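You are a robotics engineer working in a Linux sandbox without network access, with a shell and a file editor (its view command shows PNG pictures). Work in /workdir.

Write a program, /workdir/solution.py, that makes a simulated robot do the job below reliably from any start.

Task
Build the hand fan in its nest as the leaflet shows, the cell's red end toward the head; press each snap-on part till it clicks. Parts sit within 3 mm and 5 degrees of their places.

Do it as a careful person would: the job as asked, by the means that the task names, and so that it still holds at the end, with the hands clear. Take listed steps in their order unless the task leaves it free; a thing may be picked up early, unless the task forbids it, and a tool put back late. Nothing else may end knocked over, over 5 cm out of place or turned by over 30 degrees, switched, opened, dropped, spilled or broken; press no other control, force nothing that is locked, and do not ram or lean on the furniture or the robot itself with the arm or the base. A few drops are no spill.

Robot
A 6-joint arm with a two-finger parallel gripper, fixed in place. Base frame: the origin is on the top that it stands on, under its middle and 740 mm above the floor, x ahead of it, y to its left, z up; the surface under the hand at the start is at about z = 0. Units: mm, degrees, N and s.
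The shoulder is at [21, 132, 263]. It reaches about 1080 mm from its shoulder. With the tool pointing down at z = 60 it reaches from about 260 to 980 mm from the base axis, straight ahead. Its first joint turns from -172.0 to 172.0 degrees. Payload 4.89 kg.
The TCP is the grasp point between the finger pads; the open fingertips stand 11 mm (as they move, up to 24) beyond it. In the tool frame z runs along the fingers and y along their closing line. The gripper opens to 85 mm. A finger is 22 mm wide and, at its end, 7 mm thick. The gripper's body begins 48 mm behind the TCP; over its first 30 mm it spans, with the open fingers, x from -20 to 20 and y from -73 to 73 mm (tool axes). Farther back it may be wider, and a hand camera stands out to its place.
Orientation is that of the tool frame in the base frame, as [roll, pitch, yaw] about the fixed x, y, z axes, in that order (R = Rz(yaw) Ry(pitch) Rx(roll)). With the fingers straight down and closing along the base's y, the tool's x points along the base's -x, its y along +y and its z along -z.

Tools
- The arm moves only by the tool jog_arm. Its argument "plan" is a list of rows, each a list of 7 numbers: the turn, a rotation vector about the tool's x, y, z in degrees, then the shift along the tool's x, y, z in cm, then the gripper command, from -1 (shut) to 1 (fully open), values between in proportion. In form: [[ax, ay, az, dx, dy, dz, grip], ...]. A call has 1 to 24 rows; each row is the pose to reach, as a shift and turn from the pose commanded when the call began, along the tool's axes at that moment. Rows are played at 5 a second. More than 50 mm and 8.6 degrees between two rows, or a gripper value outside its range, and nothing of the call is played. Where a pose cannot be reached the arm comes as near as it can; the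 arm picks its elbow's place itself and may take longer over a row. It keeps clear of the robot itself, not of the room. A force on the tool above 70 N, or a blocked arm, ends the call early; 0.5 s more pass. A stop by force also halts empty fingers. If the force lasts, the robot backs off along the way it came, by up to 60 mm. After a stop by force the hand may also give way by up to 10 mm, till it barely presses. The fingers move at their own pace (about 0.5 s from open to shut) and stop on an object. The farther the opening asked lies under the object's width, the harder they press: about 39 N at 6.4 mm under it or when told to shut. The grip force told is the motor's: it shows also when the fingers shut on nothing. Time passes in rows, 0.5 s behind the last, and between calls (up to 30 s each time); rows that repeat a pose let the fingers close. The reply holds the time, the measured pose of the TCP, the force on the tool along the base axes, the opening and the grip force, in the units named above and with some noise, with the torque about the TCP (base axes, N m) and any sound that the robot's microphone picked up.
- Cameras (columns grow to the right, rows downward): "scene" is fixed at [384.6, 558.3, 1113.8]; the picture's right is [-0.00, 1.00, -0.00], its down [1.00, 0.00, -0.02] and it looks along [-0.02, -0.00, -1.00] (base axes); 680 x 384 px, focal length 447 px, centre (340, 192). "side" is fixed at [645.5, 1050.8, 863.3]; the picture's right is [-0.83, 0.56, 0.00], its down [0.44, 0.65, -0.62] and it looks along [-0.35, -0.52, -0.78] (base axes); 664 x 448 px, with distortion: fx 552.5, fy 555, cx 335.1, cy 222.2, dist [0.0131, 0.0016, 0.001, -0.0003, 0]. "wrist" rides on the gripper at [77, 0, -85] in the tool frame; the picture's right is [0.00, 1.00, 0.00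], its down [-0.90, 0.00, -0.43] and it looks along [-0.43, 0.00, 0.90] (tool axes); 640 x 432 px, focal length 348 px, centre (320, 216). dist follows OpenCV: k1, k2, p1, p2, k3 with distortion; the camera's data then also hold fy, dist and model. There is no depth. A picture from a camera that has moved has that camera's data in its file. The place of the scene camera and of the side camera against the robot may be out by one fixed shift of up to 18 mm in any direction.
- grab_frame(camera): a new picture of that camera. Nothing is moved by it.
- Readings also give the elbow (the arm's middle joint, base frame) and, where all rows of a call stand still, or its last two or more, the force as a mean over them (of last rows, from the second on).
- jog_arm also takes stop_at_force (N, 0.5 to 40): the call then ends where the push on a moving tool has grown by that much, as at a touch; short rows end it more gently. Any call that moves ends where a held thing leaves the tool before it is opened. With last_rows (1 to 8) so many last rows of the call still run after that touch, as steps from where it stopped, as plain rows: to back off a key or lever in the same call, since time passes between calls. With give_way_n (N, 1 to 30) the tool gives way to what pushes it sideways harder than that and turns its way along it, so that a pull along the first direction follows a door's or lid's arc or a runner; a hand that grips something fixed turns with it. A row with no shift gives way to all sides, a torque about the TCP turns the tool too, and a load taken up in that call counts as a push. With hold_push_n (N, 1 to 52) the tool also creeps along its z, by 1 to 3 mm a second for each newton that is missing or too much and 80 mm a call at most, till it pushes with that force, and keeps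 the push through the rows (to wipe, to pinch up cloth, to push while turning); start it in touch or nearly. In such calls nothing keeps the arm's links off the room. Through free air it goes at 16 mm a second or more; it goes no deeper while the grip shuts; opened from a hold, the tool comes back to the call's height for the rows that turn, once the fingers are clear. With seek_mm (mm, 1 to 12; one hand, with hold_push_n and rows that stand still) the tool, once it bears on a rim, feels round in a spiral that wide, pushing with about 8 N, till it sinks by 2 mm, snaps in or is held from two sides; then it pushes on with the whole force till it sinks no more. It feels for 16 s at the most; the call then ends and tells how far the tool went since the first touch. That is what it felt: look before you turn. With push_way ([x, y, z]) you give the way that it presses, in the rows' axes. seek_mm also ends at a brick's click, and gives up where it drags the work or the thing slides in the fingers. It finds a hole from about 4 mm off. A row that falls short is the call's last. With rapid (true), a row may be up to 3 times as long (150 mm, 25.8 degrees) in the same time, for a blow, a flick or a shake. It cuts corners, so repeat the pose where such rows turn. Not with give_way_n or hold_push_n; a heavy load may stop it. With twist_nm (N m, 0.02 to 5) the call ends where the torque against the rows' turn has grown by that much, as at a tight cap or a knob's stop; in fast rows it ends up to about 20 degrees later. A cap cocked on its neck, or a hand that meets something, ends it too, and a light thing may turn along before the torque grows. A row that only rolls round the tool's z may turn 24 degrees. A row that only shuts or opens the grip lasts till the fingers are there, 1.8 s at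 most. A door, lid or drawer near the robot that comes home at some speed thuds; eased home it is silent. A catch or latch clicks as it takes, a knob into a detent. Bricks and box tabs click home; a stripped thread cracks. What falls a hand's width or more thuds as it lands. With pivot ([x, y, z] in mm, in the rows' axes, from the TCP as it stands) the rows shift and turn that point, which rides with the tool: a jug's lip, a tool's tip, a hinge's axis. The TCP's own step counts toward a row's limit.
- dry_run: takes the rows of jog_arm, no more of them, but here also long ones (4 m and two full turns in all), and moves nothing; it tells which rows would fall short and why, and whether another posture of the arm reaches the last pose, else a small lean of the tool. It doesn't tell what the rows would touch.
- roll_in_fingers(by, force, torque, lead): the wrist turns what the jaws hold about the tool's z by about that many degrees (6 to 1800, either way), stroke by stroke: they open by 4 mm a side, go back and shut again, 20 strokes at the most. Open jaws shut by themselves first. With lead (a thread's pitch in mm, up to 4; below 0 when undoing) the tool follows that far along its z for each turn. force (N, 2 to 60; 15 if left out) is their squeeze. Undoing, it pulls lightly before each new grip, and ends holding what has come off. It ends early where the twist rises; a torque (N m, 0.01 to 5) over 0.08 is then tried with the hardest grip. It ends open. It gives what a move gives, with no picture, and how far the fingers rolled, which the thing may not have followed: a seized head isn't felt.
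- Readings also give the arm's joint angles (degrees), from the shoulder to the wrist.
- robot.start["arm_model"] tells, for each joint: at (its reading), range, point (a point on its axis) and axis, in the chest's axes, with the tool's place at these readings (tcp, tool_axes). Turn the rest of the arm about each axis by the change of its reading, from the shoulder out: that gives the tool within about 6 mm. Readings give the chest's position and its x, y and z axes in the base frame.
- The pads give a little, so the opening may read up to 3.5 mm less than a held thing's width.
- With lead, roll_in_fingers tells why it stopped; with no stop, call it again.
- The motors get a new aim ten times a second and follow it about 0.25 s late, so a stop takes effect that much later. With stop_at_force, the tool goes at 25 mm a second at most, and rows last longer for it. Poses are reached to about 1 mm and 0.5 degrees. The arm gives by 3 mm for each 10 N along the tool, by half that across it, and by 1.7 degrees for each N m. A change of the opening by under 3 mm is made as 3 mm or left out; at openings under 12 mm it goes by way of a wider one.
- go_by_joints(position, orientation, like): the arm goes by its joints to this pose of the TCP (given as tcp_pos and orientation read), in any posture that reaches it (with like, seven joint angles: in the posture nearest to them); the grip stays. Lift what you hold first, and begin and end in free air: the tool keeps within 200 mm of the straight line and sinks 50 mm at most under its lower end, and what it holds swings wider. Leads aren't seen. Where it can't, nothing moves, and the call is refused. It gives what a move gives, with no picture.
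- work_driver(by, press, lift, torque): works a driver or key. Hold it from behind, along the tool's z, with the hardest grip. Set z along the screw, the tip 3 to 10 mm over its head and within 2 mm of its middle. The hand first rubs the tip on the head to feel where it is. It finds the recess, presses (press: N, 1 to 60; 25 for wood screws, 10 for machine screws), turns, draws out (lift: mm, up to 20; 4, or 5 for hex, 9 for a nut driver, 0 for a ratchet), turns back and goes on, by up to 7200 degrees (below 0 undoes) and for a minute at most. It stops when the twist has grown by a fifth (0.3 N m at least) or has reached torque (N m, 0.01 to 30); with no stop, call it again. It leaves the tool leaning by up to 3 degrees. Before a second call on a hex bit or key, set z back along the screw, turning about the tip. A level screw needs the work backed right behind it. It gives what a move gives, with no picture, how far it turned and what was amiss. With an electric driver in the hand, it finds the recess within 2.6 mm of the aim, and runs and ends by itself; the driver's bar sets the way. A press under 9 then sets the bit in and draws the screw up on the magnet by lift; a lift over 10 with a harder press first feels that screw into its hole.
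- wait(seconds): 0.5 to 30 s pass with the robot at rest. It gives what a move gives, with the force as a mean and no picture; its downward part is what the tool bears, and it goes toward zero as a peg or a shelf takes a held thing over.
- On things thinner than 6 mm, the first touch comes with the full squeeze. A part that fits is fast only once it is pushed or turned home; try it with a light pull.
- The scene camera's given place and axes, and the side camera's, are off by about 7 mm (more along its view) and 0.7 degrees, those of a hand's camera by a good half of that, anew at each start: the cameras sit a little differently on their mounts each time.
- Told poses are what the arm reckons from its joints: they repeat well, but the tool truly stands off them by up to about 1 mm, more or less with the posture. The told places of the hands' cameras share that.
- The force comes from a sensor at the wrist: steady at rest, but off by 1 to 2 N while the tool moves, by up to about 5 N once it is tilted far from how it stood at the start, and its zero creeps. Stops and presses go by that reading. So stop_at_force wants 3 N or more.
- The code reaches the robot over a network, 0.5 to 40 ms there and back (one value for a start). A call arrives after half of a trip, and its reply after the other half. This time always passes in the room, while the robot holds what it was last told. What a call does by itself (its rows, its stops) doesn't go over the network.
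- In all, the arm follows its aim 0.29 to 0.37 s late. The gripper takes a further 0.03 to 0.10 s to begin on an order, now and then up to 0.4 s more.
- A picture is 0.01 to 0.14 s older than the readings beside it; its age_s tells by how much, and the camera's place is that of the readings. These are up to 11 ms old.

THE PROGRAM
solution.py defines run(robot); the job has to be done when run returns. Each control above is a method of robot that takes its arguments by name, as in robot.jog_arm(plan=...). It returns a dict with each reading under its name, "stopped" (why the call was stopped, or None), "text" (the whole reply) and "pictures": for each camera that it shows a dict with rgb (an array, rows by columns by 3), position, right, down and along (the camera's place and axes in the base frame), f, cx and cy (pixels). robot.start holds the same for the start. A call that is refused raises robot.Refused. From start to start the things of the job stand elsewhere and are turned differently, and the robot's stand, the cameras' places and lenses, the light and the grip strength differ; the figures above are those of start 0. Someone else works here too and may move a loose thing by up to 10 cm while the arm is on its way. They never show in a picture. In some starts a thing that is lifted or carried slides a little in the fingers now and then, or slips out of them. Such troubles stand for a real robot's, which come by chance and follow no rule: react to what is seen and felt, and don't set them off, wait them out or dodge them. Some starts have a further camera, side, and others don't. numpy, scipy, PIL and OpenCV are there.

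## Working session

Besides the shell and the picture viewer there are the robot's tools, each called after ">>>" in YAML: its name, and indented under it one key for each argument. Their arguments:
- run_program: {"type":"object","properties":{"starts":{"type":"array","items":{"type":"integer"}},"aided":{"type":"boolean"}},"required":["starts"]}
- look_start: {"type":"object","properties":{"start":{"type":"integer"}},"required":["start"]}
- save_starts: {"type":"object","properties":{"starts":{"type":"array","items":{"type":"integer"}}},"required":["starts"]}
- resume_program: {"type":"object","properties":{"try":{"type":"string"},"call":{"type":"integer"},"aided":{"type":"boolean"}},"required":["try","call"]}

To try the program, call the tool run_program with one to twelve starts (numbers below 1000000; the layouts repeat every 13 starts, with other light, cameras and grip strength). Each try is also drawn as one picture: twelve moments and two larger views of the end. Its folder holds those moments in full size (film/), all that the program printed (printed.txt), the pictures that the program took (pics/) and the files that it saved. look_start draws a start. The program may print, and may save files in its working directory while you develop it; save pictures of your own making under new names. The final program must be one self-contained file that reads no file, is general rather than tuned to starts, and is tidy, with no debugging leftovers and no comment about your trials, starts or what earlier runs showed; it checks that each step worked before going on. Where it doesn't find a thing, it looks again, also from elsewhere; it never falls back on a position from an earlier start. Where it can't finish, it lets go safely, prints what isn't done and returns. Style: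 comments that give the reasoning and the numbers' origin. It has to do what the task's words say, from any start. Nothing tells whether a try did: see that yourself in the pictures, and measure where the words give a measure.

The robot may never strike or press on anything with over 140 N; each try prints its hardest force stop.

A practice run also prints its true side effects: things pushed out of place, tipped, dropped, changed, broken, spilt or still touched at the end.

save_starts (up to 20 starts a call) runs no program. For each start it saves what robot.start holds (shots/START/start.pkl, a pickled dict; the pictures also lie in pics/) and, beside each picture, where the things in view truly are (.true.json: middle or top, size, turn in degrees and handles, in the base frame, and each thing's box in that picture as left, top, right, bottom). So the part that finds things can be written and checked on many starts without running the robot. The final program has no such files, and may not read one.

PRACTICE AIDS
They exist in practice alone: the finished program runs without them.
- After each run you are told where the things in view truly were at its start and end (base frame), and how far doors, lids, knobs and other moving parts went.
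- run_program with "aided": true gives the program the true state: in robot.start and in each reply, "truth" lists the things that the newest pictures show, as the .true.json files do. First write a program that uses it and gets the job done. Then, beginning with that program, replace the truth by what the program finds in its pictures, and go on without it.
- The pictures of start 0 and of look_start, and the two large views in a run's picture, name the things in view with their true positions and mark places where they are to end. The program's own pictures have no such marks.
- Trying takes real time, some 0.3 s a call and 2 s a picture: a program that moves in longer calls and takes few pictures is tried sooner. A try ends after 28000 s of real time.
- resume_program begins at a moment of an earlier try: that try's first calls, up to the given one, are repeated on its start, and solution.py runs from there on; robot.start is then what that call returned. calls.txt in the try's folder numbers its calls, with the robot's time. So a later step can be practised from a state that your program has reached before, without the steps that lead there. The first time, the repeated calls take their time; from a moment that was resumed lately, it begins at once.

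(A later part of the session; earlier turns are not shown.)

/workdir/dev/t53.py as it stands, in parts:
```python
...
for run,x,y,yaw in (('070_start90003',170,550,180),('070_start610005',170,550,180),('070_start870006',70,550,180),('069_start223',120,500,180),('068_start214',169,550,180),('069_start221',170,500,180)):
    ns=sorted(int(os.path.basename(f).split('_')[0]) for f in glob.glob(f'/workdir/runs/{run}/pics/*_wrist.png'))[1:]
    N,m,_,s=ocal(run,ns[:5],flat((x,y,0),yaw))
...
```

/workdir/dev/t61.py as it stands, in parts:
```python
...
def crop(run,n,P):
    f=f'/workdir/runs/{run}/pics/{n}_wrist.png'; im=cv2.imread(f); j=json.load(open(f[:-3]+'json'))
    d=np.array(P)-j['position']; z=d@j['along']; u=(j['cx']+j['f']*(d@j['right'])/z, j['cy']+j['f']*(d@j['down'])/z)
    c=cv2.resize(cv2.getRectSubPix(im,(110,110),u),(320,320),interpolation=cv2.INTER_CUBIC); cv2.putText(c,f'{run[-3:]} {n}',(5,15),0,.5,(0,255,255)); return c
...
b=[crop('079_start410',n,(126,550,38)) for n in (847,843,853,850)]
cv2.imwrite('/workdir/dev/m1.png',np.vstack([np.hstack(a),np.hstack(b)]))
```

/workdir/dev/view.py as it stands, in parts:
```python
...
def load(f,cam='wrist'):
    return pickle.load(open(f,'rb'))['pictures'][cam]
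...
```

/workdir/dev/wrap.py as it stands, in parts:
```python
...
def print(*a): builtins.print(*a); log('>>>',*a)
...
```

>>> run_program:
  starts: [415,7777,31416,123456,555555,999001]

```text
start 415: the program ran to its end; ended at 981 s after 690 calls; force stops 0; side effects: none; picture: runs/082_start415/film.png
truly, at the start (base frame, mm): rear shell middle [378.0, -368.0, 18.0], turned -74.0 degrees; circuit board middle [753.0, -229.0, 3.0], turned 160.0 degrees; fan motor middle [405.0, 45.0, 12.0], turned 123.0 degrees; small rotor middle [254.0, 110.0, 8.0], turned 128.0 degrees; battery cell middle [657.0, -352.0, 15.0], turned -32.0 degrees; handle cover middle [573.0, -470.0, 10.0], turned -18.0 degrees; speed knob middle [878.0, -423.0, 5.0], turned -33.0 degrees; tail loop middle [207.0, -65.0, 12.0], turned -151.0 degrees; front guard middle [787.0, -516.0, 6.0], turned -164.0 degrees; hub cap middle [497.0, -528.0, 5.0], turned -147.0 degrees; shell rest middle [446.0, -91.0, 8.0], turned -45.0 degrees; cell holder middle [638.0, -340.0, 7.0], turned -32.0 degrees
truly, at the end (base frame, mm): rear shell middle [589.0, -189.0, 33.0], turned -45.0 degrees; circuit board middle [582.0, -195.0, 35.0], turned -45.0 degrees; fan motor middle [622.0, -155.0, 29.0], turned -13.0 degrees; small rotor middle [622.0, -154.0, 41.0], turned 13.0 degrees; battery cell middle [554.0, -224.0, 33.0], turned -44.0 degrees; handle cover middle [558.0, -220.0, 45.0], turned -45.0 degrees; speed knob middle [572.0, -206.0, 54.0], turned -169.0 degrees; tail loop middle [519.0, -259.0, 35.0], turned -45.0 degrees; front guard middle [622.0, -155.0, 57.0], turned 60.0 degrees; hub cap middle [622.0, -155.0, 60.0], turned -116.0 degrees;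 cell holder middle [639.0, -340.0, 7.0], turned -32.0 degrees; shell rest middle [446.0, -91.0, 8.0], turned -45.0 degrees; hand fan leaflet middle [796.0, -23.0, 133.0], turned -47.0 degrees
board: the board lies the other way round
cap: the cap has slid in the fingers
The fan is built.

start 7777: the program ran to its end; ended at 854 s after 628 calls; force stops 0; side effects: none; picture: runs/082_start7777/film.png
truly, at the start (base frame, mm): rear shell middle [249.0, -405.0, 26.0], turned -40.0 degrees; circuit board middle [172.0, -837.0, 3.0], turned -90.0 degrees; fan motor middle [323.0, -218.0, 12.0], turned 59.0 degrees; small rotor middle [274.0, -110.0, 8.0], turned 131.0 degrees; battery cell middle [171.0, -677.0, 15.0], turned -104.0 degrees; handle cover middle [332.0, -647.0, 10.0], turned 74.0 degrees; speed knob middle [434.0, -714.0, 5.0], turned -39.0 degrees; tail loop middle [190.0, -144.0, 12.0], turned -155.0 degrees; front guard middle [372.0, -800.0, 6.0], turned 98.0 degrees; hub cap middle [273.0, -831.0, 5.0], turned -145.0 degrees; hand fan leaflet middle [560.0, -440.0, 133.0], turned -84.0 degrees; shell rest middle [301.0, -330.0, 8.0], turned -90.0 degrees
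truly, at the end (base frame, mm): rear shell middle [332.0, -500.0, 33.0], turned -90.0 degrees; circuit board middle [324.0, -500.0, 35.0], turned -90.0 degrees; fan motor middle [380.0, -500.0, 29.0], turned 126.0 degrees; small rotor middle [381.0, -499.0, 41.0], turned -32.0 degrees; battery cell middle [283.0, -500.0, 33.0], turned -90.0 degrees; handle cover middle [289.0, -500.0, 45.0], turned -90.0 degrees; speed knob middle [309.0, -500.0, 54.0], turned 141.0 degrees; tail loop middle [233.0, -500.0, 35.0], turned -90.0 degrees; front guard middle [380.0, -500.0, 57.0], turned -82.0 degrees; hub cap middle [380.0, -500.0, 60.0], turned 33.0 degrees; shell rest middle [301.0, -330.0, 8.0], turned -90.0 degrees; cell holder middle [177.0, -655.0, 7.0], turned -104.0 degrees; hand fan leaflet middle [560.0, -440.0, 133.0], turned -84.0 degrees
motor: the motor is no longer where it was seen
The fan is built.

start 31416: the program ran to its end; ended at 1003 s after 717 calls; force stops 0; side effects: none; picture: runs/082_start31416/film.png
truly, at the start (base frame, mm): rear shell middle [171.0, -620.0, 23.0], turned 163.0 degrees; circuit board middle [425.0, -524.0, 3.0], turned 165.0 degrees; fan motor middle [291.0, -893.0, 12.0], turned -67.0 degrees; small rotor middle [450.0, -609.0, 8.0], turned -73.0 degrees; battery cell middle [343.0, -248.0, 15.0], turned 60.0 degrees; handle cover middle [487.0, -227.0, 10.0], turned -165.0 degrees; speed knob middle [225.0, -319.0, 5.0], turned -8.0 degrees; tail loop middle [235.0, -809.0, 12.0], turned 121.0 degrees; front guard middle [394.0, -84.0, 6.0], turned 171.0 degrees; hub cap middle [167.0, -314.0, 5.0], turned 129.0 degrees; cell holder middle [332.0, -267.0, 7.0], turned 60.0 degrees
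truly, at the end (base frame, mm): rear shell middle [217.0, -450.0, 33.0], turned 90.0 degrees; circuit board middle [225.0, -450.0, 35.0], turned 90.0 degrees; fan motor middle [169.0, -450.0, 29.0], turned -67.0 degrees; small rotor middle [170.0, -449.0, 41.0], turned -68.0 degrees; battery cell middle [266.0, -450.0, 34.0], turned 85.0 degrees; handle cover middle [260.0, -450.0, 45.0], turned 90.0 degrees; speed knob middle [240.0, -450.0, 54.0], turned -8.0 degrees; tail loop middle [316.0, -450.0, 35.0], turned 90.0 degrees; front guard middle [169.0, -450.0, 57.0], turned 171.0 degrees; hub cap middle [169.0, -450.0, 60.0], turned 128.0 degrees; shell rest middle [248.0, -620.0, 8.0], turned 90.0 degrees; cell holder middle [331.0, -268.0, 7.0], turned 60.0 degrees; hand fan leaflet middle [9.0, -591.0, 133.0], turned 89.0 degrees
cell: the cell has slid in the fingers
cell: the cell is no longer where it was seen
The fan is built.

start 123456: the program ran to its end; ended at 765 s after 600 calls; force stops 0; side effects: none; picture: runs/082_start123456/film.png
truly, at the start (base frame, mm): rear shell middle [171.0, -619.0, 23.0], turned 163.0 degrees; circuit board middle [425.0, -523.0, 3.0], turned 165.0 degrees; fan motor middle [291.0, -893.0, 12.0], turned -67.0 degrees; small rotor middle [451.0, -609.0, 8.0], turned -73.0 degrees; battery cell middle [343.0, -248.0, 15.0], turned 60.0 degrees; handle cover middle [487.0, -227.0, 10.0], turned -165.0 degrees; speed knob middle [225.0, -319.0, 5.0], turned -8.0 degrees; tail loop middle [235.0, -809.0, 12.0], turned 121.0 degrees; front guard middle [394.0, -83.0, 6.0], turned 171.0 degrees; hub cap middle [167.0, -314.0, 5.0], turned 129.0 degrees; cell holder middle [332.0, -267.0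, 7.0], turned 60.0 degrees
truly, at the end (base frame, mm): rear shell middle [217.0, -450.0, 33.0], turned 90.0 degrees; circuit board middle [226.0, -450.0, 35.0], turned 90.0 degrees; fan motor middle [169.0, -450.0, 29.0], turned -69.0 degrees; small rotor middle [170.0, -449.0, 41.0], turned -68.0 degrees; battery cell middle [266.0, -450.0, 34.0], turned 90.0 degrees; handle cover middle [260.0, -450.0, 45.0], turned 90.0 degrees; speed knob middle [240.0, -450.0, 54.0], turned -7.0 degrees; tail loop middle [316.0, -450.0, 35.0], turned 90.0 degrees; front guard middle [169.0, -450.0, 57.0], turned 171.0 degrees; hub cap middle [169.0, -450.0, 60.0], turned 128.0 degrees; shell rest middle [248.0, -620.0, 8.0], turned 90.0 degrees; cell holder middle [331.0, -268.0, 7.0], turned 60.0 degrees; hand fan leaflet middle [9.0, -591.0, 133.0], turned 89.0 degrees
board: the board lies the other way round
The fan is built.

start 555555: the program ran to its end; ended at 758 s after 589 calls; force stops 0; side effects: none; picture: runs/082_start555555/film.png
truly, at the start (base frame, mm): rear shell middle [218.0, 358.0, 24.0], turned -29.0 degrees; circuit board middle [423.0, 613.0, 3.0], turned 177.0 degrees; fan motor middle [415.0, 485.0, 12.0], turned 98.0 degrees; small rotor middle [395.0, 196.0, 8.0], turned 158.0 degrees; battery cell middle [304.0, 720.0, 15.0], turned 99.0 degrees; handle cover middle [198.0, 677.0, 10.0], turned 91.0 degrees; speed knob middle [217.0, 937.0, 5.0], turned 101.0 degrees; tail loop middle [326.0, 49.0, 12.0], turned 68.0 degrees; front guard middle [77.0, 749.0, 7.0], turned 120.0 degrees; hub cap middle [204.0, 764.0, 5.0], turned 63.0 degrees; cell holder middle [308.0, 697.0, 7.0], turned 99.0 degrees;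 hand fan leaflet middle [-29.0, 456.0, 133.0], turned 82.0 degrees; shell rest middle [249.0, 330.0, 8.0], turned 90.0 degrees
truly, at the end (base frame, mm): rear shell middle [217.0, 500.0, 33.0], turned 90.0 degrees; circuit board middle [226.0, 500.0, 35.0], turned 90.0 degrees; fan motor middle [170.0, 500.0, 29.0], turned 99.0 degrees; small rotor middle [169.0, 500.0, 41.0], turned 118.0 degrees; battery cell middle [267.0, 500.0, 34.0], turned 90.0 degrees; handle cover middle [261.0, 500.0, 45.0], turned 90.0 degrees; speed knob middle [241.0, 500.0, 54.0], turned 101.0 degrees; tail loop middle [317.0, 500.0, 36.0], turned 90.0 degrees; front guard middle [170.0, 500.0, 57.0], turned 120.0 degrees; hub cap middle [170.0, 500.0, 60.0], turned 63.0 degrees; shell rest middle [249.0, 330.0, 8.0], turned 90.0 degrees; hand fan leaflet middle [-29.0, 456.0, 133.0], turned 82.0 degrees; cell holder middle [308.0, 697.0, 7.0], turned 99.0 degrees
The fan is built.

start 999001: the program ran to its end; ended at 1002 s after 693 calls; force stops 0; side effects: none; picture: runs/082_start999001/film.png
truly, at the start (base frame, mm): rear shell middle [249.0, -405.0, 26.0], turned -40.0 degrees; circuit board middle [172.0, -837.0, 3.0], turned -90.0 degrees; fan motor middle [323.0, -218.0, 12.0], turned 59.0 degrees; small rotor middle [274.0, -110.0, 8.0], turned 131.0 degrees; battery cell middle [171.0, -677.0, 15.0], turned -104.0 degrees; handle cover middle [332.0, -647.0, 10.0], turned 74.0 degrees; speed knob middle [434.0, -714.0, 5.0], turned -39.0 degrees; tail loop middle [190.0, -144.0, 12.0], turned -155.0 degrees; front guard middle [372.0, -800.0, 6.0], turned 98.0 degrees; hub cap middle [273.0, -831.0, 5.0], turned -145.0 degrees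; shell rest middle [301.0, -330.0, 8.0], turned -90.0 degrees; cell holder middle [177.0, -655.0, 7.0], turned -104.0 degrees; hand fan leaflet middle [560.0, -440.0, 133.0], turned -84.0 degrees
truly, at the end (base frame, mm): rear shell middle [332.0, -500.0, 33.0], turned -90.0 degrees; circuit board middle [324.0, -500.0, 35.0], turned -90.0 degrees; fan motor middle [380.0, -500.0, 29.0], turned -122.0 degrees; small rotor middle [381.0, -499.0, 41.0], turned -32.0 degrees; battery cell middle [283.0, -500.0, 34.0], turned -90.0 degrees; handle cover middle [289.0, -500.0, 45.0], turned -90.0 degrees; speed knob middle [309.0, -500.0, 54.0], turned 141.0 degrees; tail loop middle [233.0, -499.0, 35.0], turned -91.0 degrees; front guard middle [380.0, -500.0, 57.0], turned -82.0 degrees; hub cap middle [380.0, -500.0, 60.0], turned 34.0 degrees; shell rest middle [301.0, -330.0, 8.0], turned -90.0 degrees; cell holder middle [177.0, -655.0, 7.0], turned -104.0 degrees; hand fan leaflet middle [560.0, -440.0, 133.0], turned -84.0 degrees
board: stopped in row 4: the held thing left the tool; the commanded pose is now the measured one
board: stopped in row 7: the held thing left the tool; the commanded pose is now the measured one
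The fan is built.
```

```bash
cd /workdir; cat > dev/t62.py <<'E'
import json,cv2,numpy as np,glob,sys
run=sys.argv[1]; P=np.array(eval(sys.argv[2]),float)
fs=sorted(glob.glob(f'/workdir/runs/{run}/pics/*_wrist.png'),key=lambda f:int(f.split('/')[-1].split('_')[0])); ok=[]
for f in fs:
    b,g,r=cv2.imread(f).astype(float).transpose(2,0,1)
    if abs(json.load(open(f[:-3]+'json'))['position'][2]-200)<3 and ((r>1.9*g)&(r>70)).sum()>250: ok.append(f)
out=[]
for f in ok[-4:]:
    im=cv2.imread(f); j=json.load(open(f[:-3]+'json'))
    x,y=np.meshgrid(np.arange(-55,55,1/6),np.arange(25,-25,-1/6)); d=np.dstack([x,y,0*x])+P-j['position']; z=d@j['along']
    o=cv2.remap(im,(j['cx']+j['f']*(d@j['right'])/z).astype('f4'),(j['cy']+j['f']*(d@j['down'])/z).astype('f4'),cv2.INTER_CUBIC)
    b,g,r=cv2.GaussianBlur(o,(0,0),2).astype(float).transpose(2,0,1); m=((g>1.35*r)|(r>1.7*g))&(np.maximum(r,g)>25)&(abs(y)<15)&(abs(x)<26)
    cols=[c for c in range(m.shape[1]) if m[:,c].sum()>60]
    if len(cols)>50:
        e=[np.degrees(np.arctan(np.polyfit(x[0,cols],[fn(y[m[:,c],c]) for c in cols],1)[0])) for fn in (np.min,np.max)]
        print(f[-14:],'edge angles to base x',np.round(e,1))
    cv2.putText(o,f[-14:],(5,15),0,.5,(0,255,255)); out.append(o)
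cv2.imwrite('/workdir/dev/m1.png',np.vstack([np.hstack(out[:2]),np.hstack(out[2:])]))
E
python3 dev/t62.py 082_start31416 "(266,-450,34)"
```

```text
/534_wrist.png edge angles to base x [0.5 0.5]
/537_wrist.png edge angles to base x [0.2 0.4]
/540_wrist.png edge angles to base x [0.3 0.5]
/543_wrist.png edge angles to base x [-0.5  0.7]
```

View /workdir/dev/m1.png

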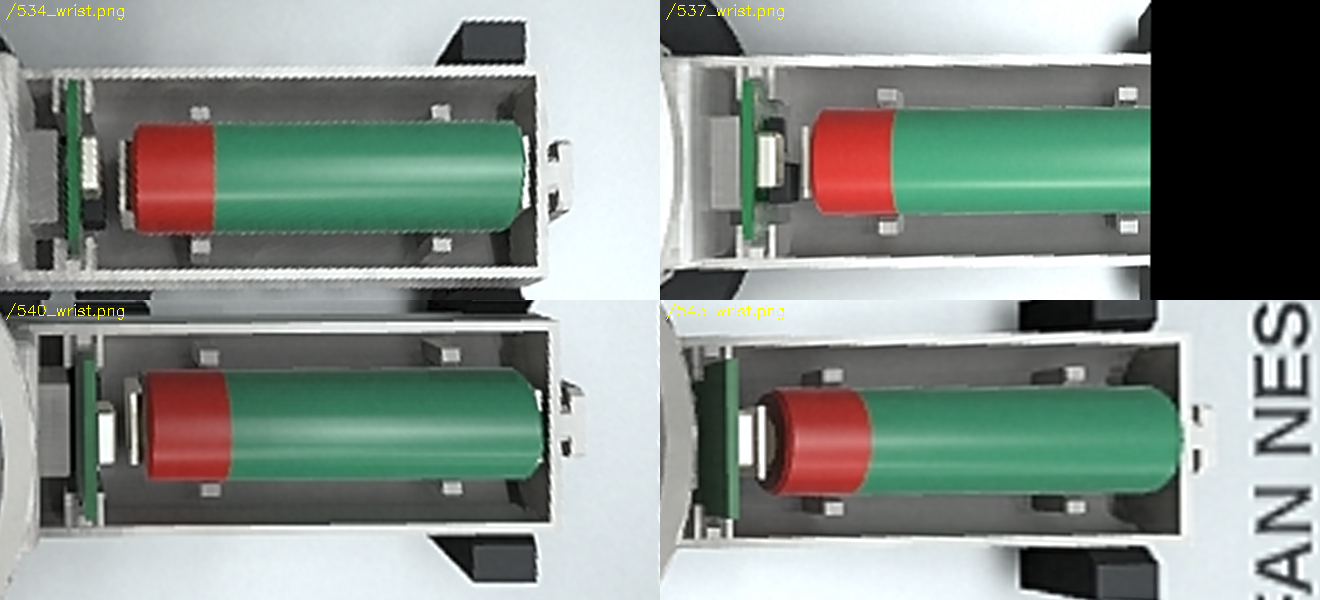

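```bash
cd /workdir; md5sum solution.py runs/082_start415/solution.py; grep -n "^import\|^from" solution.py; grep -nci "open(\|pickle\|truth\|imwrite\|TODO\|debug" solution.py; grep -n "print(" solution.py; cat runs/07[89]_*/printed.txt runs/082_*/printed.txt | cut -c1-60 | sed 's/row [0-9]*/row N/' | sort | uniq -c | sort -rn
```

```text
773035c0b4e0bae8ad65c8fda3749085  solution.py
773035c0b4e0bae8ad65c8fda3749085  runs/082_start415/solution.py
9:import collections
10:import contextlib
11:import copy
12:import functools
13:import itertools
15:import cv2
16:import numpy as np
17:from scipy.spatial import ConvexHull
18:from scipy.spatial.transform import Rotation
0
1906:                print(f'{name}: {trouble}')
1939:        print('The fan is built.')
1941:        print(f'Stopped: {trouble}. Not fitted: {", ".join(to_do)}.')
     18 The fan is built.
      6 board: the board lies the other way round
      3 motor: the motor is no longer where it was seen
      3 cell: the cell is no longer where it was seen
      3 board: stopped in row N: the held thing left the tool; the c
      2 cell: the cell has slid in the fingers
      1 rotor: the rotor is no longer where it was seen
      1 motor: the motor has slid in the fingers
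      1 guard: the guard is no longer where it was seen
      1 cell: the cell does not go in
      1 cap: the cap is no longer where it was seen
      1 cap: the cap has slid in the fingers
      1 board: stopped in row N: the held thing left the tool; the 
```

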